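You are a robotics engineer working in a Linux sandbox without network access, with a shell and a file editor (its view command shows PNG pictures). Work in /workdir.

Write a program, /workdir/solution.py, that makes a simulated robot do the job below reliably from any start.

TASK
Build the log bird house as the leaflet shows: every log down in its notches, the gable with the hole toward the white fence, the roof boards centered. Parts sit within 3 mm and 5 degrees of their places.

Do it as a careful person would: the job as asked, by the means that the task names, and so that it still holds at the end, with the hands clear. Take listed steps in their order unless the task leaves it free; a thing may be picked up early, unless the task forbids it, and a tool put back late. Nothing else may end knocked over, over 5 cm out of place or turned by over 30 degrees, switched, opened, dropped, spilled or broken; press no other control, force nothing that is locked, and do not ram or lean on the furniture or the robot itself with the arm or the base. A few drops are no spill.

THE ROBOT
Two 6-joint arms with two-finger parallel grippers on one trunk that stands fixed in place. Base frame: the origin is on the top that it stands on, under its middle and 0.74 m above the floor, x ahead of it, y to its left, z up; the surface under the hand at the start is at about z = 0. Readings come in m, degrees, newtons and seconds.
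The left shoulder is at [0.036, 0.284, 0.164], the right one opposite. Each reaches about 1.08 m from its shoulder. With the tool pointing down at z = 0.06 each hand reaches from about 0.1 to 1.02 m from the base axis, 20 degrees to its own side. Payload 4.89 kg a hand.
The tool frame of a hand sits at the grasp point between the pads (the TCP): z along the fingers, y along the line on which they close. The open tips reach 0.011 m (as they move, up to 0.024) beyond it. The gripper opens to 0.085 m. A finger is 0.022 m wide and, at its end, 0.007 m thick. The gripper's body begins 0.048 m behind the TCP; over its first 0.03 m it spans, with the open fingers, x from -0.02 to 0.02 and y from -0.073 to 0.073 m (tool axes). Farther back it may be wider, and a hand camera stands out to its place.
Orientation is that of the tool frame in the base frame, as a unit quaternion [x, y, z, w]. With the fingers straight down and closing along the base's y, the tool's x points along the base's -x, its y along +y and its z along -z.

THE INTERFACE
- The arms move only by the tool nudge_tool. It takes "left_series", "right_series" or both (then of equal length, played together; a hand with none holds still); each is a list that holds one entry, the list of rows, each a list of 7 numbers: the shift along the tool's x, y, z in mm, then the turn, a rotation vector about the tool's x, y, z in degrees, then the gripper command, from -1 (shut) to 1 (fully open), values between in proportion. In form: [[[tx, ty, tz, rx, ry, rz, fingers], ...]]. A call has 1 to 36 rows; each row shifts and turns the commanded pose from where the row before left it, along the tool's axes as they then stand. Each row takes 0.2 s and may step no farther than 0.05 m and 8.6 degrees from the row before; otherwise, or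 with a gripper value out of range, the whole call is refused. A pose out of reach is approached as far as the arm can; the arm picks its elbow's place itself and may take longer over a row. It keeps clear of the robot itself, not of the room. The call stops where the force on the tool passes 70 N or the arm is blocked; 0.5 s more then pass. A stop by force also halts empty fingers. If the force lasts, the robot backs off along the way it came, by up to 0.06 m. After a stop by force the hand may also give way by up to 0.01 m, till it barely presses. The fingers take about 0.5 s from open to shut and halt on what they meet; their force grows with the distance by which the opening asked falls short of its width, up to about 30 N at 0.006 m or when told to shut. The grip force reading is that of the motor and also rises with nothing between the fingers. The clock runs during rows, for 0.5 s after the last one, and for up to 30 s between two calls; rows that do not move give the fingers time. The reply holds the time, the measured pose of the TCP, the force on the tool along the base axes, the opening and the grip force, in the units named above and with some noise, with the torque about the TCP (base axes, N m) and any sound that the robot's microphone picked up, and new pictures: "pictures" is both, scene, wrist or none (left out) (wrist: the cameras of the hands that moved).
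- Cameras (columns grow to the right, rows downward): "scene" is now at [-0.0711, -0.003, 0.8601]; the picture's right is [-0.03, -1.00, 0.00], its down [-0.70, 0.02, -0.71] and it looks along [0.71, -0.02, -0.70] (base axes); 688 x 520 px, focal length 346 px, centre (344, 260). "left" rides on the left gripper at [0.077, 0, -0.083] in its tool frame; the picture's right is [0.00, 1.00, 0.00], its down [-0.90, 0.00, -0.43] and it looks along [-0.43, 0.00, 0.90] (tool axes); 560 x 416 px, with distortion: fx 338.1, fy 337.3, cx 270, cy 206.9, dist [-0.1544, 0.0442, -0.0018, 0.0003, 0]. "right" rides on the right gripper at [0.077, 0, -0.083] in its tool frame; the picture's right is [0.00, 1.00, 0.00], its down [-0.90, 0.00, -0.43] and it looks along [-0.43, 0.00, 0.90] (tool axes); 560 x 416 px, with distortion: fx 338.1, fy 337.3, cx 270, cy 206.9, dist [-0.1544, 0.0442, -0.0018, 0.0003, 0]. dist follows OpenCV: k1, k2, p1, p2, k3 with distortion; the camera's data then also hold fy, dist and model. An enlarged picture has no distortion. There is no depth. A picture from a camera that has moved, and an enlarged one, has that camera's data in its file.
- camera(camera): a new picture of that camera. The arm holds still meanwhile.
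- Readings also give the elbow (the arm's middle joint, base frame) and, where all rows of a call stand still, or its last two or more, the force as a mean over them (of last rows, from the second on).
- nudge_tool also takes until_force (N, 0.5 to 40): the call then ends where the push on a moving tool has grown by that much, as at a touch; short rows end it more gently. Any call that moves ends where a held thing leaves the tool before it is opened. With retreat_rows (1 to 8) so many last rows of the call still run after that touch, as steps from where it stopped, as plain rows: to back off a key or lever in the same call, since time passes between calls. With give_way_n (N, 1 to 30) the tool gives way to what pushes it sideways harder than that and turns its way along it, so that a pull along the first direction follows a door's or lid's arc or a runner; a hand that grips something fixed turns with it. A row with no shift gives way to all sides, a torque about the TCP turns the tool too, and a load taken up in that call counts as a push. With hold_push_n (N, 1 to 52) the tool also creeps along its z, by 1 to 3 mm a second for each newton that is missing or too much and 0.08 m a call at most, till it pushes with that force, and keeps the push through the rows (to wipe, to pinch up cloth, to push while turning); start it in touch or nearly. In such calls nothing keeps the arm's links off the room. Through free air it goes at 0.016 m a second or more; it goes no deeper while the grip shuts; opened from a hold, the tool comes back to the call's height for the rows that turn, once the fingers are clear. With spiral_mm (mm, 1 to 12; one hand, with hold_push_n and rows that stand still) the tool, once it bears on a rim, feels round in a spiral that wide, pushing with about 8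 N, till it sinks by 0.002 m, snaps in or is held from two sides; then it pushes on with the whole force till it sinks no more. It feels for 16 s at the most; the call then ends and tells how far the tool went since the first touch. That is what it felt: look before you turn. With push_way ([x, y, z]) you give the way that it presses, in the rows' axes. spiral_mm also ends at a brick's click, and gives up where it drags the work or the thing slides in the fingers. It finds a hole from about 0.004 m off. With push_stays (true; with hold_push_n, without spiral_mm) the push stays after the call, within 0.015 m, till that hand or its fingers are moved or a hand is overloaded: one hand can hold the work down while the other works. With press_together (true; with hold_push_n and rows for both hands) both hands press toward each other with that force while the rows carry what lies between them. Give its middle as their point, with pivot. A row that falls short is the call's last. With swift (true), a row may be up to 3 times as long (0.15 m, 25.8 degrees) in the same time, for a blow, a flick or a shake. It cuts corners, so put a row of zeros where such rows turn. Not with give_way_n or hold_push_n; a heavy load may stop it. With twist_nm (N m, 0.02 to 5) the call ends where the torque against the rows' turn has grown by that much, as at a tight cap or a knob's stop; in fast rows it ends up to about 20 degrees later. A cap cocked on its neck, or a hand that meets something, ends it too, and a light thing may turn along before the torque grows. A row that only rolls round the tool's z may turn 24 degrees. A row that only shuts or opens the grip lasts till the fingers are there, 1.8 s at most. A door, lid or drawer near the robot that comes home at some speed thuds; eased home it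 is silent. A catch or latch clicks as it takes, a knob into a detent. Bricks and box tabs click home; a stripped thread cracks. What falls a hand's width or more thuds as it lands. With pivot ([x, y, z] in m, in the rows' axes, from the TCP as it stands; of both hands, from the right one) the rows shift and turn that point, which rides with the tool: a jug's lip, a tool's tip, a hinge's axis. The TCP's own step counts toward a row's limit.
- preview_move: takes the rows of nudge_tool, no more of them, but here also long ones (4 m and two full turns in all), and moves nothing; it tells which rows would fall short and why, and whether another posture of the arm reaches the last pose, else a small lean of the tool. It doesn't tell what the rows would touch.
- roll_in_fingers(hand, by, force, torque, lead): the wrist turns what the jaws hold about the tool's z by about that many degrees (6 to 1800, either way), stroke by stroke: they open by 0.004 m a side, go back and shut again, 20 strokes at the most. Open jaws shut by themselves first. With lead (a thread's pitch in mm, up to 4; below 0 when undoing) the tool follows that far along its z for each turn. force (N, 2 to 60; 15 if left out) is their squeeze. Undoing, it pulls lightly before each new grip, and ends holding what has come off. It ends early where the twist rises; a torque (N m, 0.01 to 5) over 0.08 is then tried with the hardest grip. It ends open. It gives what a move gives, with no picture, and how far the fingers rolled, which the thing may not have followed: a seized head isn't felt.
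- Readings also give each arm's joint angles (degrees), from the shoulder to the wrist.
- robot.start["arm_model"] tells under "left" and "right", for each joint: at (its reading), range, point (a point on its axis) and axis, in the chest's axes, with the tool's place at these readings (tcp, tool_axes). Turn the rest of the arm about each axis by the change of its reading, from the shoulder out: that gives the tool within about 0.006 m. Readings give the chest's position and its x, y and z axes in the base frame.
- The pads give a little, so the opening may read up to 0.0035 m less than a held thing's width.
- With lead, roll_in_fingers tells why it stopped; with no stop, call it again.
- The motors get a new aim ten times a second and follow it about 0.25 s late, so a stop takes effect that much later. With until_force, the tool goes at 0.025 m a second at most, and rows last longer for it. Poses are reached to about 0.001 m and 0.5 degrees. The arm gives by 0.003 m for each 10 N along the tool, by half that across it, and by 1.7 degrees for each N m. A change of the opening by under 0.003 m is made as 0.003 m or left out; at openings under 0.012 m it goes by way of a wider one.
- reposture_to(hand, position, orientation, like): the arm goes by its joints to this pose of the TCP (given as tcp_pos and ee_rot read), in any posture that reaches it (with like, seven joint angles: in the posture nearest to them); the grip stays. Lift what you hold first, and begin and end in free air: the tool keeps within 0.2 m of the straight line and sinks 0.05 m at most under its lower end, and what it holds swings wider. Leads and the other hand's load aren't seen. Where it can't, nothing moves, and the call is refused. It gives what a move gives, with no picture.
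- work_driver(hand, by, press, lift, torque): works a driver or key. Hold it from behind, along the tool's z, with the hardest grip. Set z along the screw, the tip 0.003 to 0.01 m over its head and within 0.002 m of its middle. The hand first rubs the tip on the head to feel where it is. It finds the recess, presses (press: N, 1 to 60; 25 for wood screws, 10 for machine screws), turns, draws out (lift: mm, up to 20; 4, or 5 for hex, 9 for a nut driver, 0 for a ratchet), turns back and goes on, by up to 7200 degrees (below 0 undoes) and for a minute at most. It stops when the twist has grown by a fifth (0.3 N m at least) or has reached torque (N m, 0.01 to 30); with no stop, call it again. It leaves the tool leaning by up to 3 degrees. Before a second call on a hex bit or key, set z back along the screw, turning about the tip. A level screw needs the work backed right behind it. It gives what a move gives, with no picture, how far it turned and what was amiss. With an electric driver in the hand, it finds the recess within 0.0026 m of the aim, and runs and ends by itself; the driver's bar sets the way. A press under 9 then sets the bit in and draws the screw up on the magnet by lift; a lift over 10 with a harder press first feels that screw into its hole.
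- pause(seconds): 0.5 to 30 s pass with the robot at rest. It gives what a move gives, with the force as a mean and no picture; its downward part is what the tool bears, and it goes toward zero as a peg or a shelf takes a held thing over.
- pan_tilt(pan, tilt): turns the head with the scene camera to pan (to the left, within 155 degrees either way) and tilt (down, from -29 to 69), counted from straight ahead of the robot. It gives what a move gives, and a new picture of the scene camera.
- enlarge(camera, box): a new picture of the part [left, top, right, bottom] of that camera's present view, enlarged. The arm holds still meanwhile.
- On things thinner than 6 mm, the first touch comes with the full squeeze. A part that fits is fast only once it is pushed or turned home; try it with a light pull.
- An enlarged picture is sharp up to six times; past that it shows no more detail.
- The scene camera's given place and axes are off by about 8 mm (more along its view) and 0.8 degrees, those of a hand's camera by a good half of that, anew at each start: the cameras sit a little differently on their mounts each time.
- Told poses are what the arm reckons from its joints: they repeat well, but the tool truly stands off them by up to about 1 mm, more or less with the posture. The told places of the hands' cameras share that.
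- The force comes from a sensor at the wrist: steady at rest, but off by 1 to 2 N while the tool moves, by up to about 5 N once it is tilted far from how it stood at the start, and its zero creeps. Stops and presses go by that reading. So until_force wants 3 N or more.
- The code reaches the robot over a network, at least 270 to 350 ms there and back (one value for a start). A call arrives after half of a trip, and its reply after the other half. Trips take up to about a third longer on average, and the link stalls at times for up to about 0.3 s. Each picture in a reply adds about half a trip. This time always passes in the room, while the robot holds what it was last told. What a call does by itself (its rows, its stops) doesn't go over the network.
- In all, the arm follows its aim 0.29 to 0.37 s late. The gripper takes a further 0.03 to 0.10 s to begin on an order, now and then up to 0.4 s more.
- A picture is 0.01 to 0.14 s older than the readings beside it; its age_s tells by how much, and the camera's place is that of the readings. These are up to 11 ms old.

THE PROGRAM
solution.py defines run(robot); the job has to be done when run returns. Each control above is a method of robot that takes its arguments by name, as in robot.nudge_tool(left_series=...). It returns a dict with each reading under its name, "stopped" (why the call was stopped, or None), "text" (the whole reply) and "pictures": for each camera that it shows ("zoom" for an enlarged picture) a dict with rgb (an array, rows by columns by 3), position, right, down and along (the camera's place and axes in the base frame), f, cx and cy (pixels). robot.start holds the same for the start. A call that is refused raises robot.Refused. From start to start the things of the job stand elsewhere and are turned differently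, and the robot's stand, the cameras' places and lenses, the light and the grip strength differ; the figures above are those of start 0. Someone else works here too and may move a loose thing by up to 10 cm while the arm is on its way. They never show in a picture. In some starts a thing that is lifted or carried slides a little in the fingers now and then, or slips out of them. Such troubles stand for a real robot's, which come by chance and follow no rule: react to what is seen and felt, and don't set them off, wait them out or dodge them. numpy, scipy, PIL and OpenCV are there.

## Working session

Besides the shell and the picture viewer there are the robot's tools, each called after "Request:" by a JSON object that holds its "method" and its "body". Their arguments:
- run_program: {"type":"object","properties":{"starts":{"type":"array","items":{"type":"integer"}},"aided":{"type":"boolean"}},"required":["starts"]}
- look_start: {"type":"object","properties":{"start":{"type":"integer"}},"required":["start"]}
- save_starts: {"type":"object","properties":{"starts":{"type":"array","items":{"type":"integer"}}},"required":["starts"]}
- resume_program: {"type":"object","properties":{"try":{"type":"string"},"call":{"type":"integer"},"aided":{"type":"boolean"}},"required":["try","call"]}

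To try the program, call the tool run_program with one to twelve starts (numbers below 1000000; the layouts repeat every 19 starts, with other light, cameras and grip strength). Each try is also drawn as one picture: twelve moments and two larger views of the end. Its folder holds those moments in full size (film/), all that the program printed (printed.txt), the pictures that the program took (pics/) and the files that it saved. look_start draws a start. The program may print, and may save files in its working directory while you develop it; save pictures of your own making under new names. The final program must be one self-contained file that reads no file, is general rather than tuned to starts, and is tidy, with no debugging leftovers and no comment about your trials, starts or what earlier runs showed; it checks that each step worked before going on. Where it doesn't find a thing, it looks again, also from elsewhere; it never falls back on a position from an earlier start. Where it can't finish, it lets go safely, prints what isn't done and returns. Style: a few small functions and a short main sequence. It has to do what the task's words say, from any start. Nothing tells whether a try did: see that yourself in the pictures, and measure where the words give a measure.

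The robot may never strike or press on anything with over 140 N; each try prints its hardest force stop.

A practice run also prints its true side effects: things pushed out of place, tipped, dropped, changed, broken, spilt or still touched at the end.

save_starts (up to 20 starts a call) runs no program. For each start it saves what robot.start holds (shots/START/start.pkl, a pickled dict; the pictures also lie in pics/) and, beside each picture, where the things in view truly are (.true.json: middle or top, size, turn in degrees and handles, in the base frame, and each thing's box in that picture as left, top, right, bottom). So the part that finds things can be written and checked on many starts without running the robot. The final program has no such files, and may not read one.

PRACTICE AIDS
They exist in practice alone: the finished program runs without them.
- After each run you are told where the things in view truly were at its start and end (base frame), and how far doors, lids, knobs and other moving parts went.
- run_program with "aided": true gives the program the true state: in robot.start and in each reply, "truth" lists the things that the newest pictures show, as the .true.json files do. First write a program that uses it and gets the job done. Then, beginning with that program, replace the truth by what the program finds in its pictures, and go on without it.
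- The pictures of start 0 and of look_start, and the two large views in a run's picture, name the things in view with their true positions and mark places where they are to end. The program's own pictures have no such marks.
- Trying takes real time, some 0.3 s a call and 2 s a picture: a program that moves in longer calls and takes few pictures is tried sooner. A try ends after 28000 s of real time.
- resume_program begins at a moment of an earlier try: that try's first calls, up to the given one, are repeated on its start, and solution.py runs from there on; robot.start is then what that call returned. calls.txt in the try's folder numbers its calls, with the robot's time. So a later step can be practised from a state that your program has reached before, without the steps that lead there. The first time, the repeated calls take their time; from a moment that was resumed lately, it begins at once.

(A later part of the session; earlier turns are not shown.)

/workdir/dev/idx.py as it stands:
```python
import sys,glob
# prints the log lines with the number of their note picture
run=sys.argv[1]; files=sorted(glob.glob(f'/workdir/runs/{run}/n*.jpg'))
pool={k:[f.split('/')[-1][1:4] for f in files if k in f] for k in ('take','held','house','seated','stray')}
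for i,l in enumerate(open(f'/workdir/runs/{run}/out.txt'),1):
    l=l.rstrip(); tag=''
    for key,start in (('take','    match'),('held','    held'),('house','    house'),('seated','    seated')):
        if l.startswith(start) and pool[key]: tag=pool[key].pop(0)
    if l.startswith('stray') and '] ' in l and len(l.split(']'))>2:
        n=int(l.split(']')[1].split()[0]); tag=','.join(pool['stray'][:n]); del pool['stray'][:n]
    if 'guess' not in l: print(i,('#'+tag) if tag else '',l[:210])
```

```bash
cd /workdir && cat src/g_bench.py
```

```text
# ---------------------------------------------------------------- the bench: what stands where, and looking at it

LANES, PARKED = ((0.125, 0), (0.54, 180)), (0.125, 0.22)
LEAFLET_LANE = [(Shape([block((345, 540), (-450, 450), (0, 50))]), shift())]
SWEEPS = [np.array([(x, y * side, 0) for side in (1, -1) for x, y in spots]) for spots in (
    ((0.68, 0.14), (0.92, 0.12), (0.88, 0.42), (0.62, 0.42)), ((0.6, 0.05), (0.8, 0.27), (0.97, 0.25), (0.75, 0.55), (0.5, 0.5)))]
UNSEEN = [(Shape([block((350, 1200), (-700, 700), (0, 70))]), shift())]
AIMS = np.array([pointing(0, 0, 0, *angles) for angles in itertools.product(range(-180, 180, 30), range(-45, 46, 15), range(-45, 46, 15))])


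class Bench:
    """The arms, and the things around them as they were last seen."""

    def __init__(self, robot):
        self.left, self.right = self.arms = [Arm(robot, side) for side in SIDES]
        self.floor = None
        self.stands, self.homes, self.rail, self.loose, self.built = [], [], [], [], []

    def house(self, but=()):
        """The bodies of the floor and of what is built on it, in the floor's frame."""
        return FLOOR + [(place.kind.shape, place.pose) for place in self.built if place not in but]

    def bodies(self, but=(), stands=None):
        bodies = [body for stand in (self.stands if stands is None else stands) for body in moved(stand, STAND)]
        bodies += [] if self.floor is None else moved(self.floor, self.house(but))
        return bodies + [part.body for part in self.loose if part not in but]

    def open_places(self):
        return [place for step in STEPS for place in step if place not in self.built]

    def missing(self):
        return [kind for kind in KINDS if sum(part.kind is kind for part in self.loose) < sum(place.kind is kind for place in self.open_places())]

    def boxes(self, arm, but=(), extra=(), stands=None):
        """All that an arm has to keep clear of: as it is now or, for a plan with these stands, with the other arm at rest."""
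        other = self.other(arm)
        return boxes_of(TABLE + self.rail + self.bodies(but, stands) + list(extra)) + other.boxes(other.pose if stands is None else other.rest)

    def other(self, arm):
        return self.right if arm is self.left else self.left

    def travel(self, arm, goal, extra=()):
        if max(gap(arm.pose, goal) / np.array([MM, 0.3])) > 1:
            stops = arm.route(goal, self.boxes(arm, extra=extra))
            why = arm.follow(*stops) if stops else 'no free way'
            if why or gap(arm.measured, goal)[0] > 0.015:
                raise Trouble(f'the {arm.side} arm did not get through ({why})')

    def take_turn(self, arm):
        """Gets the other arm out of the way."""
        other = self.other(arm)
        self.travel(other, other.rest)

    def view_of(self, arm, point, distance, wish=None, toward=None, aside=0):
        """A list with a view of a point from about that far, if there is room: the tool turned as wished, or the sight toward."""
        self.take_turn(arm)
        sight = (LENS @ turn('x', 10) @ turn('y', aside))[:3, 2]
        stretches = np.repeat([1, 1.2, 1.45, 1.8], len(AIMS))
        poses = np.tile(AIMS, (4, 1, 1))
        rays = poses[:, :3, :3] @ sight
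        poses[:, :3, 3] = point - rays * (distance * stretches)[:, None] - poses[:, :3, :3] @ LENS[:3, 3]
        turns = Rotation.from_matrix(poses[:, :3, :3] @ (arm.pose if wish is None else wish)[:3, :3].T).magnitude()
        costs = (turns / ((150 if wish is None else 30) * DEG)) ** 2 + (np.log(stretches) / 0.2) ** 2
        if wish is None:
            costs += (np.arccos((rays @ unit(toward)).clip(-1, 1)) / (15 * DEG)) ** 2
        boxes = self.boxes(arm, extra=UNSEEN)
        for batch in np.array_split(np.argsort(costs), 12):
            for pose in poses[batch[arm.room(poses[batch], boxes) > 0.015][:4]]:
                if arm.route(pose, boxes):
                    self.travel(arm, pose, UNSEEN)
                    arm.asked = 0
                    view = arm.look()
                    view.screens += [(arm.part.kind.shape.crate, arm.pose @ arm.hold)] if arm.part else []
                    return [view]
        return []

    def view_from_above(self, spot, distance):
        return self.view_of(self.nearer(spot), spot, distance, toward=-UP)

    def views_around(self, spot):
        ways = np.array([(-0.2, -0.35, -1), (0.4, 0, -1), (-0.2, 0.35, -1)])
        return [view for way in ways for view in self.view_of(self.nearer(spot - 0.3 * way), spot, 0.33, toward=way)]

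    def high_views(self, x, y, z, yaw, tilt):
        """A view by each hand from a pose that is above anything on the table."""
        views = []
        for arm in self.arms:
            s, arm.asked = SIDES[arm.side], 0
            arm.follow(shift(z=max(0, z - arm.pose[2, 3])) @ arm.pose, pointing(x, y * s, z, yaw * s, tilt))
            views.append(arm.look())
            arm.follow(arm.rest)
        return views

    def find_stands(self):
        for arm in self.arms if self.stands else ():
            self.travel(arm, arm.rest)
        views = self.high_views(0.36, 0.23, 0.45, -90, -5)
        fits = [Fit(views, STAND, stand, (12, 12, 2, 0.3, 0.3, 3)) for stand in self.stands]
        print('stands', [(xyyaw(f.pose), round(f.match, 2)) for f in fits])  #D
        if not fits or min(fit.match for fit in fits) < 0.45:
            fits = [find_stand(views, x, yaw) for x, yaw in ((self.stands[0][0, 3] if fits else 0.075, 0), (0.555, 180))]
            print('stands anew', [(xyyaw(f.pose), round(f.match, 2)) for f in fits])  #D
        self.stands = [level(fit.pose) for fit in fits]

    def find_floor(self):
        views = []
        for pose in ((0.68, 0.12, 0.38, 0, 5), (0.73, 0.2, 0.36, -90, 10), (0.6, 0.26, 0.42, 0, 0)):
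            views += self.high_views(*pose)
            self.floor = find_floor(views)
            if self.floor is not None:
                return
        raise Trouble('the floor of the bird house is not found')

    def set_cameras(self):
        """Works out from views of the floor how each camera sits on its hand, and how the arms' reckonings differ."""
        wishes = ((0, 0, 0.42, 22), (60, 30, 0.33, -12), (120, 0, 0.27, 0), (0, -15, 0.42, -22), (-60, 30, 0.33, 12), (-120, 0, 0.27, 0))
        places = []
        for arm in self.arms:
            middle = apply(self.floor, np.array([0.0175, 0, 0.02]))
            views = [view for yaw, tilt, far, aside in wishes for view in self.view_of(arm, middle, far, pointing(0, 0, 0, yaw, tilt), aside=aside)]
            arm.mount, self.floor = calibrate(views, self.floor)
            places.append(self.floor[:3, 3].copy())
            print(arm.side, 'mount', untwist(arm.mount) / np.repeat([MM, DEG], 3), xyyaw(self.floor))  #D
        if np.linalg.norm(places[0] - places[1]) > 6 * MM:
            raise Trouble('the two hands see the floor in different places')
        self.floor[:3, 3] = np.mean(places, 0)
        for arm, place in zip(self.arms, places):
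            arm.offset = arm.offset + self.floor[:3, 3] - place

    def find_house(self):
        """Looks where the house stands now, as someone may have moved it. Returns the views."""
        views, fits = self.views_around(apply(self.floor, UP * 0.05)), []
        for x, y in itertools.product((0, -0.035, 0.035, -0.07, 0.07, -0.105, 0.105), repeat=2):
            fits.append(Fit(views, self.house(), level(self.floor) @ shift(x, y), (20, 20, 0.7, 0.15, 0.15, 5)))
            if fits[-1].match > 0.6:
                break
        fit = max(fits, key=lambda fit: fit.support)
        print('house again', len(views), len(fits), '%.2f' % fit.match, xyyaw(fit.pose))  #D
        if fit.match < 0.4:
            raise Trouble('the house is not found')
        self.floor = level(fit.pose)
        return views

    def sits(self, views, place):
        """Whether the views show a place's part in it."""
        near, far = (Fit(views, [(place.kind.shape, shift())], self.floor @ place.pose, spread, self.bodies([place]))
                     for spread in ((1.2, 1.2, 0.4, 0.3, 0.2, 0.7), (8, 8, 8, 3, 6, 3)))
        fit = far if far.support > near.support + 8 * len(views) else near
        print('    seated %.2f' % fit.match, untwist(inv(self.floor @ place.pose) @ fit.pose) / STEP_UNITS, '%.0f %.0f' % (near.support, far.support))  #D
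        note('seated', views[0], [fit])  #D
        return fit.match > 0.4 and place.holds(inv(self.floor) @ fit.pose)

    def review(self, views):
        """Checks that the parts that were put on last sit in their places."""
        topmost = list(itertools.takewhile(lambda place: place.kind is self.built[-1].kind, self.built[::-1]))
        shifted = [place for place in topmost if not self.sits(views, place)]
        self.built = [place for place in self.built if place not in shifted]
        if shifted:
            raise Trouble(f'the {shifted[0].name} does not sit in its place')

    def nearer(self, point):
        return self.left if point[1] > 0 else self.right

    def find_loose(self, views, sure):
        """Notes the parts that lie on the table in the views; new ones have to match surely."""
        if not self.rail:
            rail = find_rail(views)
            self.rail = moved(shift(0, rail.pose[1, 3]), RAIL) if rail.match > 0.4 else []
            print('rail', xyyaw(rail.pose), rail.match)  #D
        known, first = self.bodies([part for part in self.loose if not part.perched]) + self.rail, len(views)

        def shown(part):
            return any(view.shows(part.spine + UP * 0.02, known).all() for view in views)

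        def familiar(part):
            return any(old.matches(part) for old in self.loose)

        found = find_parts(views, known)
        for part in found:
            if not shown(part) and not familiar(part):
                views = views + self.view_from_above(part.pose[:3, 3], 0.35)
        found = find_parts(views, known) if len(views) > first else found
        print('loose', len(views), ' | '.join('%s %s %.2f%s' % (p.kind.name[0], xyyaw(p.pose).round(), p.match, '*' * (not familiar(p))) for p in found if shown(p)))  #D
        found = [part for part in found if shown(part) and (part.match > sure or familiar(part))]
        for part, old in itertools.product(found, self.loose):
            if old.matches(part):
                part.ring, part.penalty, part.tried = old.ring, old.penalty, old.tried
        self.loose = found + [old for old in self.loose if old.perched or not (shown(old) or old.runs_into([part.body for part in found]))]

    def search(self, spot):
        """Notes what lies around a spot: on the table, on other things, or fallen right into its place."""
        views = self.views_around(spot * (1, 1, 0) + UP * 0.03)
        self.find_loose(views, 0.7)
        for kind in self.missing():
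            keep('stray', views, kind, spot, self)  #D
            fit = find_stray(views, kind, spot, self.bodies() + self.rail)
            print('stray', kind.name, spot, len(views), *([] if fit is None else ['%.2f' % fit.match, untwist(fit.pose) / STEP_UNITS]))  #D
            [note('stray', view, [fit]) for view in views if fit]  #D
            if fit and fit.match > 0.55:
                filled = [place for place in self.open_places() if place.kind is kind and place.holds(inv(self.floor) @ fit.pose)]
                self.built += filled
                self.loose += [] if filled else [Part(kind, fit.pose, fit.match, perched=True)]

    def ring_of(self, gable):
        """How clearly a gable's face shows the rim of a hole."""
        middle = apply(gable.pose, np.array([0, 0, 0.03]))
        for arm in (self.nearer(middle), self.other(self.nearer(middle))):
            across = gable.pose[:3, 1] * np.sign(gable.pose[:3, 1] @ (middle - arm.rest[:3, 3]))
            for view in self.view_of(arm, middle, 0.22, toward=across - 0.9 * UP):
                fit = Fit([view], [(GABLE, shift())], gable.pose, (6, 6, 1, 1, 0.5, 3), self.bodies([gable]))
                print('gable', xyyaw(fit.pose), fit.match, 'ring', ring_contrast(view, fit.pose))  #D
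                if fit.match > 0.5:
                    return ring_contrast(view, fit.pose)
        raise Trouble('the face of a gable cannot be seen')

    def find_holes(self):
        gables = [part for part in self.loose if part.kind is GABLE_END]
        wanted = [place.hole for place in self.open_places() if place.kind is GABLE_END]
        for gable in gables if len(wanted) > 1 else ():
            gable.ring = gable.ring or self.ring_of(gable)
        for gable in gables if wanted else ():
            gable.hole = wanted[0] if len(wanted) == 1 else gable.ring > max([other.ring for other in gables if other is not gable] or [0.25])

    def take_stock(self, spots):
        """Searches the spots for loose parts and, while some are missing, the whole table: from above, then closely."""
        for spot in spots:
            self.search(spot)
        for sweep in SWEEPS:
            if self.missing():
                self.find_loose([view for spot in sweep for view in self.view_from_above(spot, 0.45)], 0.45)
        for spot in [self.floor[:3, 3], *SWEEPS[0]]:
            if self.missing():
                self.search(spot)
        self.find_holes()

    def lane(self, index, start, goal):
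        """The poses through which a stand is carried: set straight, then sideways."""
        x, yaw = LANES[index]
        stops = [start, *(shift(x, end[1, 3]) @ turn('z', yaw) for end in (start, goal)), goal]
        return [pose for a, b in zip(stops, stops[1:]) for pose in between(a, b, 0.014)]

    def parkings(self):
        """Poses for the stands: as they stand, and as far to either side as there is room."""
        around = boxes_of(self.rail + self.bodies(stands=[]))

        def farthest(index, way):
            (x, yaw), stand = LANES[index], self.stands[index]
            goals = (shift(x, y) @ turn('z', yaw) for y in np.linspace(way * PARKED[index], 0, 9))
            return next((goal for goal in goals if shape_clearance(
                STAND[1][0], np.array(self.lane(index, stand, goal)), around).min() > 5 * MM), stand)

        return [self.stands] + [[farthest(0, way), farthest(1, way)] for way in (1, -1)]

    def carry_stand(self, index, goal):
        """Lifts a stand by the top edge of its card and sets it down at the goal."""
        start, options = self.stands[index], []
        for arm, yaw in itertools.product(self.arms, (90, -90)):
            grasp, rooms = STAND[0][1] @ shift(1.5 * MM, 0, 0.3) @ turn('z', yaw) @ DOWN, []
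            for stand in self.lane(index, start, goal)[::4] + [goal]:
                stands = [stand if i == index else other for i, other in enumerate(self.stands)]
                tools = np.array([stand @ grasp, stand @ grasp @ shift(z=-0.05)])
                rooms.append(arm_clearance(arm.side, tools, self.boxes(arm, stands=stands)).min())
            options.append((min(rooms), arm, grasp))
        print('stand options', np.array([o[0] for o in options]) * 1000)  #D
        room, arm, grasp = max((option for option in options if not option[1].part), key=lambda option: option[0])
        if room < 0:
            raise Trouble('a stand is out of reach')
        self.take_turn(arm)
        arm.asked = 0.04
        self.travel(arm, start @ grasp @ shift(z=-0.05))
        if not arm.follow(start @ grasp, pace=0.3, until_force=6):
            arm.grip(0)
            lift, lane = shift(z=0.012), self.lane(index, start, goal)
            if MM < arm.width < 6 * MM and not arm.play([lift @ stand @ grasp for stand in [start, start, *lane, goal]]):
                arm.follow(goal @ grasp, pace=0.15)
                self.stands[index] = goal
        arm.grip(0.04)
        arm.follow(arm.pose @ shift(z=-0.05), pace=0.5)

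    def park(self, goals):
        """Moves the stands; the far one makes way first, and the near one comes home first."""
        for _ in range(4):
            wrong = [i for i, goal in enumerate(goals) if max(gap(self.stands[i], goal) / np.array([0.015, 4])) > 1]
            if not wrong:
                return
            for index in wrong if goals is self.homes else wrong[::-1]:
                self.carry_stand(index, goals[index])
                if self.stands[index] is not goals[index]:
                    break
            self.find_stands()
        raise Trouble('the stands do not go where they should')
```

```bash
cd /workdir && cat src/h_choose.py src/j_main.py
```

```text
# ---------------------------------------------------------------- choosing what to do next

TAKE_SPARE, TAKE_RISE = 10, 0.065
PUT_SPARE, PUT_RISE = 5, 0.028
MEET_SPARE, MEET_RISE = 14, 0.045
PARKING, DETOUR = 5, 14
PRESSES = np.array([pointing(0, 0, 0, yaw, tilt) @ shift(11 * MM, 0, -fingertip(0)) for yaw in range(-180, 180, 15) for tilt in (10, 20, 30, 40, 50)])


def put_costs(bench, arm, place, grasps, stands):
    """How cramped each grasp is at a place, for each of the part's turns."""
    costs = np.full((len(place.kind.turns), len(grasps)), np.inf)
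    frames, upright = bench.floor @ place.release @ place.kind.turns, grasps.way[:, 2] > 0.98
    boxes = bench.boxes(arm, [part for part in bench.loose if part.perched], stands=stands)
    costs[:, upright] = cramp(arm.side, frames[:, None], grasps[upright], boxes, PUT_SPARE, PUT_RISE)
    return costs


def prospects(bench, arm, place, stands):
    """The cost of each grasp for a place: to put the part in with it, or to take a detour to a better grasp."""
    grasps = place.kind.grasps
    return np.minimum(put_costs(bench, arm, place, grasps, stands).min(0) + grasps.cost, DETOUR + 0.3 * grasps.cost)


def choose_grasp(bench, offers):
    """The cost and the best among offers of (costs of the grasps, the stands' parking, arm, part).

    The best is given as the parking, the arm, the part, its frame in the fingers, and the grasp.
    """
    bound, choice = np.inf, None
    for costs, stands, arm, part in sorted(offers, key=lambda offer: offer[0].min()):
        kind, count = part.kind, len(costs)
        angles = (0, -8, 8, -15, 15) if kind.is_round else (0,)
        leans = np.array([flip @ turn('x', angle) for angle in angles for flip in kind.turns])
        frames, boxes = part.pose @ leans, bench.boxes(arm, [part], stands=stands)
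        costs = costs + np.repeat(np.abs(angles) / 2, len(kind.turns))[:, None]
        tools = frames[:, None] @ kind.grasps.tool
        for missed in part.tried:
            costs += 8 * (np.linalg.norm((tools - missed)[..., :3, 2:] * (0.08, 1), axis=(2, 3)) < 0.018)
        costs[tools[..., 2, 2] > -0.45] = np.inf
        bound, best = cheapest(costs.ravel(), lambda i: cramp(
            arm.side, frames[i // count], kind.grasps[i % count], boxes, TAKE_SPARE, TAKE_RISE), bound)
        if best is not None:
            choice = stands, arm, part, leans[best // count], kind.grasps[best % count]
    return bound, choice


def choose_part(bench, places):
    """The easiest start on one of the places. Parts that lie on other things go first."""
    offers = []
    for arm, stands in itertools.product(bench.arms, bench.parkings()):
        later = {place: prospects(bench, arm, place, stands) + PARKING * (stands is not bench.stands) for place in places}
        for part in bench.loose:
            fitting = [later[place] for place in places if part.fits(place)]
            if fitting and (part.perched or len(part.tried) < 3):
                offers.append((np.min(fitting, 0) + part.penalty - 40 * part.perched, stands, arm, part))
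    cost, choice = choose_grasp(bench, offers)
    print('  cost %.1f' % (cost - choice[2].penalty) if choice else '  none', 'park' * bool(choice and choice[0] is not bench.stands))  #D
    return choice


def next_part(bench, places):
    parts = [part for part in bench.loose if any(map(part.fits, places))]
    if not parts:
        raise Trouble(f'no {places[0].kind.name} is found')
    return min(parts, key=lambda part: part.penalty)


def choose_drag(bench, part):
    """The parking, the arm, the tool's pose on an end of a part, and the shift that takes it into reach and clear of the rest."""
    shape, options = part.kind.shape, []
    along, around = shape.edges[:, 0, 0], apply(part.pose, shape.edges[:, 0])
    others = boxes_of(bench.rail + bench.bodies([part], bench.stands + bench.homes) + LEAFLET_LANE)
    for end, heading, length in itertools.product((1, -1), range(-90, 91, 15), (0.04, 0.08, 0.12, 0.16, 0.2)):
        point = around[abs(along - 0.8 * end * along.max()) < 6 * MM].mean(0)
        point[2] = around[np.linalg.norm((around - point)[:, :2], axis=1) < 0.032, 2].max()
        way = (level(part.pose) @ turn('z', heading))[:3, 0] * end * length
        rooms = shape_clearance(shape, np.array([shift(*way * share) @ part.pose for share in np.linspace(0, 1, 11)]), others)
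        if rooms.min() > min(3 * MM, rooms[0] - MM) and rooms[-1] > 3 * MM:
            far = np.hypot(*(abs(point + way) - (0.06, 0.42, 0))[:2]) + point[0] + way[0]
            options.append((max(far, 1.55) + 0.2 * length - 4 * min(rooms[-1], 0.025), point, shift(*way)))
    for _, point, move in sorted(options, key=lambda option: option[0]):
        touches = shift(*point) @ PRESSES
        for stands, arm in itertools.product(bench.parkings(), bench.arms):
            boxes = bench.boxes(arm, [part], stands=stands)
            room = np.min([np.minimum(arm_clearance(arm.side, poses, boxes), shape_clearance(fingers(0), poses, boxes))
                           for rise in (0, TAKE_RISE) for share in (0, 0.5, 1) for poses in [shift(*move[:3, 3] * share + UP * rise) @ touches]], 0)
            if room.max() > 4 * MM:
                return stands, arm, touches[room.argmax()], move
    raise Trouble(f'the {part.kind.name} cannot be reached')


def any_grasp(bench, part, parking=PARKING):
    """The cost and the choice of the easiest way to take a part at all."""
    return choose_grasp(bench, [(part.kind.grasps.cost + parking * (stands is not bench.stands), stands, arm, part)
                                for arm, stands in itertools.product(bench.arms, bench.parkings())])


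def hemmed_in(bench):
    """The parts next to the floor that will be hard to reach once the house stands, each with the cost of that."""
    later = copy.copy(bench)
    later.built, later.loose = bench.built + bench.open_places(), []
    near = [part for part in bench.loose if clearance(part.spine[None], boxes_of(moved(bench.floor, FLOOR)), 1) < 0.1]
    return [(part, any_grasp(later, part, 0)[0]) for part in near]


def held_grasp(arm):
    """The grasp that an arm has on its part, as a list of one."""
    tool = inv(arm.hold)
    return np.rec.array([(tool, unit(-tool[:3, 2] * (0, 1, 1)), round(arm.width / MM), 0)], GRASP)


def choose_place(bench, arm, places):
    """The place, the farther one if there is a choice, and the turn with which an arm can put its part in; or None."""
    shoulder = np.array([0.06, 0.42 * SIDES[arm.side]])
    for place in sorted(filter(arm.part.fits, places), key=lambda place: -np.linalg.norm((bench.floor @ place.pose)[:2, 3] - shoulder)):
        costs = put_costs(bench, arm, place, held_grasp(arm), bench.stands)[:, 0]
        if np.isfinite(costs.min()):
            return place, place.kind.turns[costs.argmin()]
    return None


def meetings(left, right):
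    """Frames for a part that the hands meet at, low ones first; left and right are the tools' poses on the part."""
    wrists = [apply(tool, -WRIST * UP) for tool in (left, right)]
    y = unit(wrists[0] - wrists[1])
    x = unit(np.cross(y, -left[:3, 2] - right[:3, 2]))
    middle = shift(*(left[:3, 3] + right[:3, 3]) / 2)
    middle[:3, :3] = np.column_stack([x, y, np.cross(x, y)])
    return [shift(x, 0, z) @ turn('y', tilt) @ inv(middle) for z in (0.12, 0.2, 0.3) for x in (0.62, 0.7) for tilt in (0, -25, 25)]


def choose_meeting(bench, giver, places):
    """The frame at which the other hand takes a part over, the part's turn in that hand, and its grasp."""
    taker, kind, held = bench.other(giver), giver.part.kind, inv(giver.hold)
    later = np.min([prospects(bench, taker, place, bench.stands) for place in places if giver.part.fits(place)], 0)
    around = boxes_of(TABLE + bench.rail + bench.bodies())
    hand = hand_boxes(held, giver.width + MEET_SPARE * MM) + [capsule_box(*apply(held, np.outer((-0.125, -0.28), UP)), 0.04)]
    for index in np.argsort(np.tile(later, len(kind.turns)), kind='stable'):
        flip, grasp = kind.turns[index // len(later)], kind.grasps[index % len(later)]
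        tools = np.array([flip @ grasp.tool @ shift(z=-back) for back in (0, MEET_RISE)])
        if grasp.way[2] < 0.98 or min(shape_clearance(shape, tools, hand).min() - need
                                      for shape, need in ((fingers(grasp.width + MEET_SPARE), 4 * MM), (PALM, 12 * MM))) < 0:
            continue
        for frame in meetings(*(held, tools[0])[::SIDES[giver.side]]):
            giving = frame @ np.array([held, held @ shift(z=-MEET_RISE)])
            if giver.room(giving, around).min() > 0.01 and taker.room(frame @ tools, around).min() > 0.01 and \
                    arm_clearance(taker.side, frame @ tools, arm_boxes(giver.side, giving[0], giver.width)).min() > 0:
                print('  meeting cost %.1f' % later[index % len(later)])  #D
                return frame, flip, grasp
    raise Trouble(f'the hands find no way to pass the {kind.name}')


def choose_spot(bench, arm):
    """A frame on the bare table at which an arm can set its part down; best one from which it can go straight to its place."""
    kind, grasp = arm.part.kind, held_grasp(arm)
    rest = kind.rest(45 * round(np.arctan2(*grasp.way[0, 1:]) / (45 * DEG)))
    grid = itertools.product(np.arange(0.62, 0.92, 0.03), np.arange(-0.56, 0.57, 0.04), range(0, 360, 30))
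    frames = np.array([shift(x, y) @ turn('z', yaw) @ rest for x, y, yaw in grid])
    costs = np.linalg.norm(frames[:, :2, 3] - arm.pose[:2, 3], axis=1) / 0.2 + frames[:, 0, 3] / 0.1
    things = boxes_of(bench.rail + bench.bodies(stands=bench.stands + bench.homes) + LEAFLET_LANE)
    things += [(back, half, 0.04) for back, half, _ in boxes_of(moved(bench.floor, FLOOR))]
    room = shape_clearance(kind.shape, frames, things)
    costs += np.where(room > 0.008, 20 * (1 - room / 0.025).clip(0), np.inf)
    place = next(filter(arm.part.fits, bench.open_places()))
    options = [(prospects(bench, taker, place, stands) + PARKING * (stands is not bench.stands), taker, stands)
               for taker, stands in itertools.product(bench.arms, bench.parkings())]
    later, taker, stands = min(options, key=lambda option: option[0].min())
    now, then = bench.boxes(arm, stands=bench.stands), bench.boxes(taker, stands=stands)

    def further(batch):
        again = cramp(taker.side, frames[batch, None] @ kind.turns, kind.grasps[[later.argmin()]], then, TAKE_SPARE, TAKE_RISE)
        return cramp(arm.side, shift(z=5 * MM) @ frames[batch], grasp, now, TAKE_SPARE, TAKE_RISE) + again.min(1).clip(None, DETOUR)

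    best = cheapest(costs, further)[1]
    if best is None:
        raise Trouble(f'there is no free spot for the {kind.name}')
    return frames[best]


# ---------------------------------------------------------------- the job

def survey(bench):
    bench.find_stands()
    bench.find_floor()
    bench.set_cameras()
    bench.find_stands()
    bench.homes = list(bench.stands)
    bench.take_stock([])
    dump(bench)  #D


def empty_hands(bench):
    """Sets down what the hands still hold, and returns the spots."""
    return [set_down(bench, arm) for arm in bench.arms if arm.part]


def recover(bench):
    """Looks the house and the table over after a mishap."""
    spots = [arm.pose[:3, 3] for arm in bench.arms if gap(arm.pose, arm.rest)[0] > 0.02 and not arm.part]
    views = bench.find_house()
    bench.take_stock(spots + empty_hands(bench))
    bench.review(views)


def clear_hands(bench):
    for arm in bench.arms:
        bench.travel(arm, arm.rest)


def persist(bench, job, remedy):
    """Repeats a job while it has something left to do and the house keeps growing; a mishap calls for the remedy."""
    upset, tries = False, collections.Counter()
    while tries[len(bench.built)] < 12:
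        tries[len(bench.built)] += 1
        try:
            if upset:
                remedy(bench)
            upset = False
            if not job(bench):
                return
        except Trouble as trouble:
            print(f'Looking again: {trouble}.')
            upset = True
    raise Trouble('too many tries have failed')


def build(bench):
    persist(bench, survey, clear_hands)
    persist(bench, clear_way, recover)
    persist(bench, fill, recover)


def let_go(bench):
    for arm in bench.arms:
        if arm.part:
            lay_down(arm, shift(z=-arm.pose[2, 3]) @ arm.pose)


def put_stands_back(bench):
    bench.park(bench.homes)


def run(robot):
    bench = Bench(robot)
    for stage in (build, empty_hands, let_go, put_stands_back, clear_hands):
        try:
            stage(bench)
        except (Trouble, robot.Refused) as trouble:
            print(f'Stopped: {trouble}.')
    missing = [place.name for place in bench.open_places()]
    print('Not done: ' + ', '.join(missing) + '.' if missing else 'The bird house is built.')
```

```bash
cd /workdir && cat src/i_work.py
```

```text
# ---------------------------------------------------------------- taking, passing and placing

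ROLLED_WIDTHS = {0: 0.02, 45: 0.0224, 90: 0.0216, 135: 0.0224}
FEELING = [shift(x * MM, y * MM) for x, y in ((0, 0), (0, 0), (1.3, 0), (-1.3, 0), (0, 0.9), (0, -0.9))]


def close_on(arm, grasp, tool):
    """Moves the open fingers in and shuts them. Where they don't get the part, they go back."""
    start, opening = arm.pose, arm.asked
    blocked = arm.follow(tool, pace=0.3, until_force=6)
    if not blocked:
        arm.grip(0)
    print('    width %.1f' % (arm.width / MM), blocked)  #D
    if blocked or abs(arm.width - grasp.width * MM) > 3.5 * MM:
        arm.grip(opening)
        arm.follow(start, pace=0.5)
        raise Trouble(f'the {arm.side} hand missed its part')


def likely_holds(arm, pinch, fresh):
    """Guesses at the held part's pose about the pinch, each with its spread and a handicap.

    The part may have slid down or pivoted; in a fresh hold it may also be rolled, or held far along itself.
    """
    kind, expected = arm.part.kind, inv(pinch) @ arm.pose @ arm.hold
    slides = np.arange((-7 if fresh else 3) * MM, max(4 * MM, -apply(expected, kind.corners)[:, 2].min()), 5 * MM)
    rolls = [roll for roll, width in ROLLED_WIDTHS.items() if abs(arm.width - width) < 1.3 * MM and fresh and kind.is_round]
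    for along, roll in itertools.product(range(-72, 73, 18) if fresh else [0], rolls or [0]):
        pose = expected @ shift(along * MM) @ turn('x', roll)
        yield pose, (9, 1.5, 0.5, 0.1, 0.15, 1), abs(along) / 8
        for slide, pivot in itertools.product(slides, (0.15, 14)):
            yield shift(z=slide) @ pose, (9, 1.5, 2.5, 0.1, pivot, 1), abs(along) / 8 + 6 + pivot / 4


def see_hold(arm, fresh=False):
    """Measures how the part sits in the fingers, and returns the view."""
    view = arm.look()
    if not arm.part:
        raise Trouble(f'the part slipped out of the {arm.side} hand')
    kind = arm.part.kind
    tilt = np.arcsin(arm.hold[2, 0] * np.sign(arm.hold[0, 0])) / DEG
    pinch, options = arm.pose @ shift(z=fingertip(arm.width)) @ turn('y', -tilt), []
    for pose, spread, handicap in likely_holds(arm, pinch, fresh):
        fit = Fit([view], [(kind.shape, pose)], pinch, spread)
        options.append((fit.support - handicap, fit, inv(arm.pose) @ fit.pose @ pose))
    _, fit, hold = max(options, key=lambda option: option[0])
    print('    held %.2f w %.1f' % (fit.match, arm.width / MM), untwist(inv(arm.hold) @ hold) / STEP_UNITS, np.sort([o[0] for o in options])[::-1][:4].round())  #D
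    note('held', view, [fit])  #D
    if fit.match < (0.45 if fresh else 0.3):
        raise Trouble(f'the {kind.name} is not seen in the fingers as it should be')
    arm.hold = hold
    return view


def approach(bench, arm, part, tool):
    """Brings the tool to a pose that is given in a part's frame, and measures how the part lies if it shows from there."""
    part.penalty += 2
    bench.take_turn(arm)
    bench.travel(arm, part.pose @ tool)
    view = arm.look()
    spread = (8, 4, 2, 2, 1.5, 2) if part.perched else (22, 6, 0.5, 0.2, 0.1, 3)
    fit = fit_part([view], part.kind, part.pose, spread, bench.bodies([part]))
    print('    match %.2f' % fit.match, untwist(inv(part.pose) @ fit.pose) / STEP_UNITS)  #D
    note('take', view, [fit])  #D
    if not fit.outlines:
        return
    if fit.match < 0.5 or not (part.perched or stands_out(fit, part.kind.tint)):
        bench.loose.remove(part)
        raise Trouble(f'the {part.kind.name} is not where it was')
    part.pose = fit.pose
    arm.follow(part.pose @ tool)


def take(bench, arm, part, lean, grasp):
    """Grips a part and lifts it."""
    print('  take', arm.side, part.kind.name, xyyaw(part.pose), descr(part.kind, grasp), 'lean %d' % np.degrees(np.arcsin(lean[2, 1])))  #D
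    above = lean @ shift(*grasp.way * TAKE_RISE) @ grasp.tool
    arm.asked = (grasp.width + TAKE_SPARE) * MM
    approach(bench, arm, part, above)
    part.tried.append(part.pose @ lean @ grasp.tool)
    close_on(arm, grasp, part.tried[-1])
    bench.loose.remove(part)
    arm.part, arm.hold = part, inv(grasp.tool)
    arm.follow(shift(z=TAKE_RISE) @ arm.pose if part.perched else part.pose @ above, pace=0.5)
    see_hold(arm, fresh=True)


def drag(bench, part):
    """Presses the fingertips on a part that can't be gripped where it lies, and draws it nearer."""
    stands, arm, touch, move = choose_drag(bench, part)
    print('  drag', arm.side, part.kind.name, xyyaw(part.pose), move[:3, 3] / MM, touch[:3, 2])  #D
    bench.park(stands)
    rise, arm.asked = shift(z=TAKE_RISE), 0
    touch = inv(part.pose) @ touch
    approach(bench, arm, part, inv(part.pose) @ rise @ part.pose @ touch)
    blocked = arm.follow(shift(z=6 * MM) @ part.pose @ touch, pace=0.3, until_force=6)
    if not blocked and arm.follow(shift(z=-4 * MM) @ part.pose @ touch, pace=0.05, until_force=3):
        pressing = shift(z=-1.2 * MM) @ arm.pose
        print('    touch', (inv(part.pose @ touch) @ arm.pose)[:3, 3] / MM, arm.force)  #D
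        arm.follow(pressing, move @ pressing, pace=0.3)
        print('    dragged', arm.force)  #D
    arm.follow(rise @ arm.pose, pace=0.5)
    bench.take_stock([part.pose[:3, 3] + move[:3, 3] / 2])


def hand_over(bench, giver, places):
    """Passes a part that is held on its side to the other hand, which takes it upright."""
    taker, kind = bench.other(giver), giver.part.kind
    frame, flip, grasp = choose_meeting(bench, giver, places)
    print('  hand over', giver.side, frame[:3, 3], descr(kind, grasp))  #D
    back = shift(z=-MEET_RISE)
    bench.take_turn(giver)
    bench.travel(giver, frame @ inv(giver.hold))
    see_hold(giver)
    tool = giver.pose @ giver.hold @ flip @ grasp.tool
    taker.asked = (grasp.width + MEET_SPARE) * MM
    bench.travel(taker, tool @ back)
    close_on(taker, grasp, tool)
    giver.grip(giver.width + MEET_SPARE * MM)
    taker.part, taker.hold, giver.part = giver.part, inv(grasp.tool), None
    giver.follow(giver.pose @ back, pace=0.5)
    bench.take_turn(taker)
    see_hold(taker, fresh=True)
    return taker


def see_house(bench, view, others):
    """Measures where the house stands, as this view has it."""
    fit = Fit([view], bench.house(), level(bench.floor), (5, 5, 0.7, 0.15, 0.15, 2), others)
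    print('    house %.2f' % fit.match, xyyaw(fit.pose), (untwist(inv(level(fit.pose)) @ fit.pose) / STEP_UNITS)[2:5])  #D
    note('house', view, [fit])  #D
    if fit.match < 0.35:
        raise Trouble('the house is not seen where it should be')
    bench.floor = fit.pose


def put(bench, arm, place, flip):
    """Lowers the held part into its place, by sight and then by touch, and lets go of it."""
    def tools(*heights):
        return [bench.floor @ place.above(height * MM) @ aside @ flip @ inv(arm.hold) for height in heights]

    print('  put', arm.side, place.name, (place.pose[:3, 3] / MM).round())  #D
    aside = shift()
    bench.take_turn(arm)
    bench.travel(arm, *tools(PUT_RISE / MM))
    for aside in FEELING:
        for _ in range(4):
            see_house(bench, see_hold(arm), [(place.kind.shape, arm.pose @ arm.hold)])
            if max(gap(arm.pose, *tools(16)) / np.array([2 * MM, 1])) < 1:
                break
            arm.follow(*tools(16), pace=0.15)
        jammed = arm.play(tools(16, 16, *np.linspace(14.5, 2.5, 9)), until_force=4)
        print('    down', jammed, 'short %.1f' % (untwist(inv(bench.floor @ place.release) @ arm.measured @ arm.hold)[2] / MM), arm.force)  #D
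        if not jammed:
            break
        arm.follow(*tools(16), pace=0.15)
    else:
        raise Trouble(f'the {place.name} does not go down')
    arm.play(tools(1.2, 0))
    print('    home short %.1f' % (untwist(inv(bench.floor @ place.release) @ arm.measured @ arm.hold)[2] / MM), arm.force)  #D
    arm.grip(arm.width + PUT_SPARE * MM)
    arm.part = None
    arm.follow(bench.floor @ place.release @ shift(z=PUT_RISE) @ flip @ inv(arm.hold), pace=0.3)
    view = arm.look()
    see_house(bench, view, [(place.kind.shape, bench.floor @ place.pose)])
    bench.built.append(place)
    if not bench.sits([view], place):
        bench.review(bench.find_house())


def lay_down(arm, tool):
    """Lowers the held part toward a pose of the tool till it touches, and lets go of it."""
    arm.follow(tool, pace=0.3, until_force=5)
    arm.grip(arm.width + TAKE_SPARE * MM)
    arm.part = None
    arm.follow(shift(z=TAKE_RISE) @ arm.pose, pace=0.5)


def set_down(bench, arm):
    """Lays the held part on a free spot of the table, and returns that spot."""
    frame = choose_spot(bench, arm)
    print('  set down', xyyaw(frame))  #D
    bench.take_turn(arm)
    bench.travel(arm, shift(z=TAKE_RISE) @ frame @ inv(arm.hold))
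    lay_down(arm, frame @ inv(arm.hold))
    return frame[:3, 3]


def clear_way(bench):
    """Marks the parts that the house will hem in to go first, or moves one that is needed too late. Tells whether it did."""
    for part, cost in hemmed_in(bench):
        print('  near', part.kind.name, xyyaw(part.pose), round(cost, 1))  #D
        part.penalty = -3 * min(cost, 10)
        if cost > 6 and not part.kind.is_round:
            choice = any_grasp(bench, part)[1]
            if choice:
                bench.park(choice[0])
                take(bench, *choice[1:])
                bench.take_stock([set_down(bench, choice[1])])
                return True
    return False


def fill(bench):
    """Brings a part to its place in the leaflet's next step, or to where it is easier to take. Tells whether there was one."""
    places = next(filter(None, ([place for place in step if place not in bench.built] for step in STEPS)), None)
    if not places:
        bench.review(bench.find_house())
        return False
    print(places[0].name, 'call', ROBOT._n)  #D
    dump(bench, 'state%d.pkl' % ROBOT._n)  #D
    choice = choose_part(bench, places)
    if choice is None:
        drag(bench, next_part(bench, places))
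        return True
    stands, arm, *choice = choice
    bench.park(stands)
    take(bench, arm, *choice)
    if held_grasp(arm).way[0, 2] < 0.98:
        arm = hand_over(bench, arm, places)
    choice = choose_place(bench, arm, places)
    if choice:
        put(bench, arm, *choice)
    else:
        bench.take_stock([set_down(bench, arm)])
    return True
```

```bash
cd /workdir && python3 dev/idx.py 020_start44 | grep -n "" | sed -n '/upper roof/,$p' | cut -c1-220 | head -150
```

```text
477:735  upper roof board call 942
478:736    cost 0.3
479:737    take left roof board [838.4 229.3  12.2] -10/+0 lean 0
480:738 #231     match 0.15 [-14.73  -2.4    0.    -0.     0.    -5.3 ]
481:739  Looking again: the roof board is not where it was.
482:740  house again 3 1 0.76 [ 810.6    8.7 -178.6]
483:741  loose 3 r [903. 230.   4.] 0.81*
484:742 #232     seated 0.85 [ 0.89 -0.   -0.17  0.62 -0.07 -0.11] 184 191
485:743 #233     seated 0.90 [-0.23 -0.87 -0.08  0.64 -0.04 -0.19] 198 190
486:744  upper roof board call 958
487:745    cost 0.3
488:746    take left roof board [903.4 229.5   3.9] -10/+0 lean 0
489:747 #234     match 0.93 [-0.26  0.41  0.63  0.   -0.02 -0.02]
490:748      width 38.0 None
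491:749 #235     held 0.90 w 38.0 [ 0.18  0.29 -0.46 -0.   -0.01  0.26] [37. 31. 31. 28.]
492:750    DROP roof board row 3 of 7 [865.67 160.79 109.36] call 965
493:751    [call 966 t=3254.0] heard: thud
494:752  Looking again: test drop.
495:753  house again 3 1 0.77 [ 810.9    8.9 -178.6]
496:754  loose 3 r [870. 163.   2.] 0.89*
497:755 #236     seated 0.87 [ 0.87 -0.03 -0.03  0.56 -0.09 -0.12] 196 191
498:756 #237     seated 0.87 [-0.26 -0.5   0.15  0.53  0.02 -0.28] 178 192
499:757  upper roof board call 982
500:758    none
501:759    drag left roof board [870.4 163.1   1.9] [-11.65  38.26  -0.  ] [-0.24 -0.24 -0.94]
502:760 #238     match 0.86 [-0.06  0.62 -0.01  0.   -0.   -0.28]
503:761    [call 988 t=3320.7] stopped in row 6 (left hand): the force on the tool changed by as much as was asked; the commanded pose now lies on the row's line, as far along as the tool got
504:762      touch [-0.11 -0.19  0.01] [-1.4  0.5 -0.2]
505:763      dragged [-1.  -1.5  2.5]
506:764  loose 3 r [859. 194.  -3.] 0.88*
507:765  upper roof board call 997
508:766    cost 0.3
509:767    take left roof board [859.1 193.9  -3.3] -10/+0 lean 0
510:768 #239     match 0.95 [-0.39  0.33  0.37 -0.    0.   -0.01]
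511:769      width 38.0 None
512:770 #240     held 0.90 w 38.0 [-0.85  0.32  0.08  0.    0.02  0.18] [36. 30. 30. 27.]
513:771    put left upper roof board [  0. -32. 140.]
514:772 #241     held 0.83 w 38.0 [-0.05  0.04 -0.13 -0.   -0.01  0.01] [30. 24. 20.]
515:773 #242     house 0.81 [ 811.4    9.3 -178.4] [0.23 0.17 0.06]
516:774 #243     held 0.92 w 38.0 [ 0.03 -0.12 -0.23 -0.   -0.01 -0.  ] [39. 32. 29.]
517:775 #244     house 0.78 [ 810.9    9.6 -178.6] [0.24 0.11 0.01]
518:776      down None short 2.9 [-0.5 -1.6 -0.9]
519:777      home short 0.4 [-1.  -1.5 -0.8]
520:778 #245     house 0.80 [ 810.7    9.5 -178.6] [ 0.23  0.14 -0.07]
521:779 #246     seated 0.88 [-0.1   0.33 -0.24  0.01  0.01 -0.22] 65 64
522:780  upper roof board call 1013
523:781    none
524:782    drag left roof board [887.8 303.5   4.9] [-22.91  32.79  -0.  ] [ 0.15  0.09 -0.98]
525:783 #247     match 0.93 [ 0.96 -0.25 -0.75  0.62 -0.09  0.06]
526:784  loose 3
527:785  upper roof board call 1025
528:786    none
529:787    drag left roof board [888.8 303.5   5. ] [-22.93  32.77  -0.  ] [ 0.15  0.09 -0.98]
530:788 #248     match 0.93 [ 1.27  0.02 -0.23  0.06 -0.12  0.01]
531:789  loose 3
532:790  upper roof board call 1037
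533:791    none
534:792    drag left roof board [890.  303.7   5. ] [-22.91  32.79  -0.  ] [ 0.15  0.09 -0.98]
535:793 #249     match 0.93 [ 0.32  0.25 -0.06  0.02  0.18 -0.08]
536:794  loose 3
537:795  upper roof board call 1049
538:796    none
539:797    drag left roof board [890.3 304.    4.9] [-22.9   32.79  -0.  ] [ 0.15  0.09 -0.98]
540:798 #250     match 0.92 [-1.65  0.08  0.14 -0.04 -0.12  0.07]
541:799  loose 3
542:800  upper roof board call 1061
543:801    none
544:802    drag left roof board [888.7 303.9   5. ] [-22.92  32.78  -0.  ] [ 0.15  0.09 -0.98]
545:803 #251     match 0.92 [ 0.1  -0.14  0.02  0.    0.14 -0.08]
546:804  loose 3
547:805  upper roof board call 1073
548:806    none
549:807    drag left roof board [888.8 303.8   4.9] [-22.9  32.8  -0. ] [ 0.15  0.09 -0.98]
550:808 #252     match 0.92 [ 1.56 -0.06 -0.26  0.11  0.07 -0.02]
551:809  loose 3
552:810  upper roof board call 1085
553:811    none
554:812    drag left roof board [890.3 303.9   4.9] [-22.9  32.8  -0. ] [ 0.15  0.09 -0.98]
555:813 #253     match 0.93 [ 0.22 -0.16  0.05 -0.04 -0.08  0.04]
556:814  loose 3
557:815  upper roof board call 1097
558:816    none
559:817    drag left roof board [890.6 303.8   4.9] [-22.91  32.79  -0.  ] [ 0.15  0.09 -0.98]
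560:818 #254     match 0.93 [ 0.16 -0.01  0.   -0.04  0.04 -0.01]
561:819  loose 3
562:820  upper roof board call 1109
563:821    none
564:822    drag left roof board [890.7 303.8   4.9] [-22.91  32.79  -0.  ] [ 0.15  0.09 -0.98]
565:823 #255     match 0.93 [-1.66  0.24 -0.09  0.08 -0.01 -0.03]
566:824  loose 3
567:825  upper roof board call 1121
568:826    none
569:827    drag left roof board [889.1 303.9   4.9] [-22.89  32.8   -0.  ] [ 0.15  0.09 -0.98]
570:828 #256     match 0.93 [ 0.72 -0.07  0.09 -0.11 -0.05  0.05]
571:829  loose 3
572:830  upper roof board call 1133
573:831    none
574:832    drag left roof board [889.8 303.9   4.9] [-22.91  32.79  -0.  ] [ 0.15  0.09 -0.98]
575:833 #257     match 0.93 [ 0.67  0.15 -0.02 -0.09 -0.02  0.01]
576:834  loose 3
577:835  upper roof board call 1145
578:836    none
579:837    drag left roof board [890.4 304.1   4.9] [-22.91  32.79  -0.  ] [ 0.15  0.09 -0.98]
580:838 #258     match 0.93 [-0.41 -0.42 -0.04  0.06  0.12 -0.07]
581:839  loose 3
582:840  Stopped: too many tries have failed.
583:841  stand options [9.36 9.36 9.36 9.36]
584:842  stand options [30.   30.   10.53 10.53]
585:843  stands [(array([60.7, 24. ,  0.2]), np.float64(0.84)), (array([543.6,  68.4, 177.2]), np.float64(0.77))]
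586:844  Not done: upper roof board.
```

```bash
cd /workdir && cat dev/drops.py dev/hook.py dev/calls.py dev/mn.py dev/idx.py; ls runs/020_start44 | head -40
```

```text
# dev only: lets go of parts on the way to their places, to practise the recovery
_put, _dropped, _chance = put, collections.Counter(), []


def put(bench, arm, place, flip):
    if not _chance:
        _chance.append(np.random.default_rng(int(abs(bench.homes[1][1, 3]) * 1e6)))
    rng = _chance[0]
    if _dropped[place] >= 1 or rng.random() > (0.3 if arm.part.kind.is_round else 0.6):
        return _put(bench, arm, place, flip)
    _dropped[place] += 1
    bench.take_turn(arm)
    stops = [arm.pose] + arm.route(bench.floor @ place.above(PUT_RISE) @ flip @ inv(arm.hold), bench.boxes(arm))
    rows = [pose for a, b in zip(stops, stops[1:]) for pose in arm.rows_to(a, b, 1)]
    k = int(rng.uniform(0.3, 1.0) * len(rows))
    if k > 30:
        arm.play(rows[:k - 20])
        rows, k = rows[k - 20:], 20
    chain = [arm.pose] + (rows + rows[-1:] * 2)[:k + 2]
    opening = 2 * (arm.width + 0.012) / WIDE_OPEN - 1
    series = [[*map(float, untwist(inv(a) @ b) / STEP_UNITS), -1.0 if i < k else opening] for i, (a, b) in enumerate(zip(chain, chain[1:]))]
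    print('  DROP', arm.part.kind.name, 'row', k, 'of', len(rows), (chain[k] @ arm.hold)[:3, 3] / MM, 'call', ROBOT._n)
    arm.read(arm.robot.nudge_tool(**{arm.side + '_series': [series]}, pictures='none'))
    arm.pose, arm.part = arm.measured, None
    arm.asked = (opening + 1) * WIDE_OPEN / 2
    if place.kind is GABLE_END:
        arm.follow(shift(z=0.045) @ arm.pose)
    arm.grip(0)
    raise Trouble('test drop')


# ---------------------------------------------------------------- dev only
import pickle as _pickle


class _Recorder:
    def __init__(self, robot):
        self._robot, self.start, self.Refused = robot, robot.start, robot.Refused
        self._file = open('log.pkl', 'wb')
        self._n = 0
        self._save('start', {}, robot.start)

    def _save(self, name, args, reply):
        slim = dict(reply)
        slim['pictures'] = {c: {k: v for k, v in p.items() if k != 'rgb'} for c, p in reply.get('pictures', {}).items()}
        _pickle.dump((name, args, slim), self._file)
        self._file.flush()

    def __getattr__(self, name):
        def call(**args):
            reply = getattr(self._robot, name)(**args)
            self._n += 1
            self._save(name, args, reply)
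            text = reply.get('text', '')
            odd = [l for l in text.split('\n') if any(w in l for w in ('leant', 'stopped', 'thud', 'sound', 'short', 'heard'))]
            if odd:
                print('  [call %d t=%s] %s' % (self._n, reply.get('t'), ' | '.join(odd)))
            return reply
        return call


def xyyaw(p):
    return np.array([p[0, 3] * 1000, p[1, 3] * 1000, np.degrees(np.arctan2(p[1, 0], p[0, 0]))]).round(1)


def dump(bench, name='state.pkl', **more):
    _pickle.dump(dict(**more, floor=bench.floor, stands=bench.stands, homes=bench.homes, built=[(p.name, p.pose) for p in bench.built], rail=[p for _, p in bench.rail], mounts={a.side: a.mount for a in bench.arms}, offsets={a.side: a.offset for a in bench.arms}, arms={a.side: (a.pose, a.asked, a.bias) for a in bench.arms},
                      loose=[(p.kind.name, p.pose, p.hole, p.ring, p.perched) for p in bench.loose]), open(name, 'wb'))


def descr(kind, grasp):
    G = grasp.tool
    z = G[:3, 2] @ grasp.way
    s = G[0, 3] + G[0, 2] * (-((G[:3, 3] - UP * (0.03 if kind is GABLE_END else 0)) @ grasp.way) / z)
    return '%+d/%+d%s' % (round(s * 1000), round(np.degrees(np.arcsin(-G[0, 2]))), '' if grasp.way[2] > 0.99 else '/r%d' % round(np.degrees(np.arctan2(-grasp.way[1], grasp.way[2]))))


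_notes = itertools.count()


def note(name, view, fits):
    im = cv2.resize(view.rgb.clip(0, 255).astype(np.uint8), None, fx=2, fy=2, interpolation=cv2.INTER_CUBIC)
    for fit, good in zip(fits, ((0, 255, 255), (0, 255, 0), (255, 255, 0))):
        for o in fit.outlines:
            if o.view is view:
                for p, f, c in zip(o.pixels, *o.nearest_edges(1.2)):
                    q = (p + 0.5) * 2 - 0.5
                    cv2.circle(im, (int(q[0] * 16), int(q[1] * 16)), 20, good if abs(f) < 1 and c > 0.5 else (255, 0, 0), -1, cv2.LINE_AA, 4)
    cv2.imwrite('n%03d_%s.jpg' % (next(_notes), name), im[:, :, ::-1])


_look = Arm.look


def _tagged(self):
    view = _look(self)
    view.tag = (ROBOT._n, self.side, self.mount, self.offset, self.width)
    return view


Arm.look = _tagged


def keep(name, views, kind, spot, bench):
    dump(bench, '%s%d_%s.pkl' % (name, ROBOT._n, kind.name.split()[0]), views=[v.tag for v in views], kind=kind.name, spot=spot)


_run = run
_print, _out = print, open('out.txt', 'w')


def print(*args):
    text = ' '.join(map(str, args))
    _out.write(text + '\n')
    _out.flush()
    if text[:1].isupper():
        _print(text[:200])


def run(robot):
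    np.set_printoptions(precision=2, suppress=True, linewidth=170)
    global ROBOT
    ROBOT = _Recorder(robot)
    _run(ROBOT)
exec(open('/workdir/dev/svy.py').read())
np.set_printoptions(precision=2,suppress=True,linewidth=200)
run=sys.argv[1]; f=open(f'/workdir/runs/{run}/log.pkl','rb'); L=[]
while True:
    try: L.append(pickle.load(f))
    except EOFError: break
for k in range(int(sys.argv[2]),int(sys.argv[3])+1):
    name,a,r=L[k]; side='left' if 'left_series' in a else 'right'
    R=rows_of(L,k,side); T=tcp(r,side)
    print(k,side,'rows',len(R)-1,'g %.2f'%a[side+'_series'][0][-1][6],'goal',(R[-1][:3,3]*1000).round(),'at',(T[:3,3]*1000).round(),'z',T[:3,2],'y',T[:3,1],'w',r[side+'_gripper_width'],'F',r[side+'_contact_force'])
    if len(sys.argv)>4: print('     ',[l for l in r['text'].split('\n') if ':' not in l[:25] or 'stopped' in l or 'heard' in l])
import sys,glob; sys.path.insert(0,'/workdir/dev')
from view import *
run=sys.argv[1]; ims=[cv2.imread(glob.glob(f'/workdir/runs/{run}/n{int(k):03d}_*.jpg')[0])[:,:,::-1] for k in sys.argv[4:]]
mont(ims,int(sys.argv[2]),scale=float(sys.argv[3]))
import sys,glob
# prints the log lines with the number of their note picture
run=sys.argv[1]; files=sorted(glob.glob(f'/workdir/runs/{run}/n*.jpg'))
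pool={k:[f.split('/')[-1][1:4] for f in files if k in f] for k in ('take','held','house','seated','stray')}
for i,l in enumerate(open(f'/workdir/runs/{run}/out.txt'),1):
    l=l.rstrip(); tag=''
    for key,start in (('take','    match'),('held','    held'),('house','    house'),('seated','    seated')):
        if l.startswith(start) and pool[key]: tag=pool[key].pop(0)
    if l.startswith('stray') and '] ' in l and len(l.split(']'))>2:
        n=int(l.split(']')[1].split()[0]); tag=','.join(pool['stray'][:n]); del pool['stray'][:n]
    if 'guess' not in l: print(i,('#'+tag) if tag else '',l[:210])
calls.txt
film
film.png
log.pkl
n000_take.jpg
n001_held.jpg
n002_take.jpg
n003_held.jpg
n004_held.jpg
n005_house.jpg
n006_held.jpg
n007_house.jpg
n008_house.jpg
n009_seated.jpg
n010_take.jpg
n011_held.jpg
n012_held.jpg
n013_house.jpg
n014_held.jpg
n015_house.jpg
n016_house.jpg
n017_seated.jpg
n018_take.jpg
n019_held.jpg
n020_stray.jpg
n021_stray.jpg
n022_stray.jpg
n023_stray.jpg
n024_stray.jpg
n025_stray.jpg
n026_seated.jpg
n027_take.jpg
n028_held.jpg
n029_held.jpg
n030_house.jpg
n031_held.jpg
n032_house.jpg
n033_held.jpg
n034_house.jpg
n035_house.jpg
```

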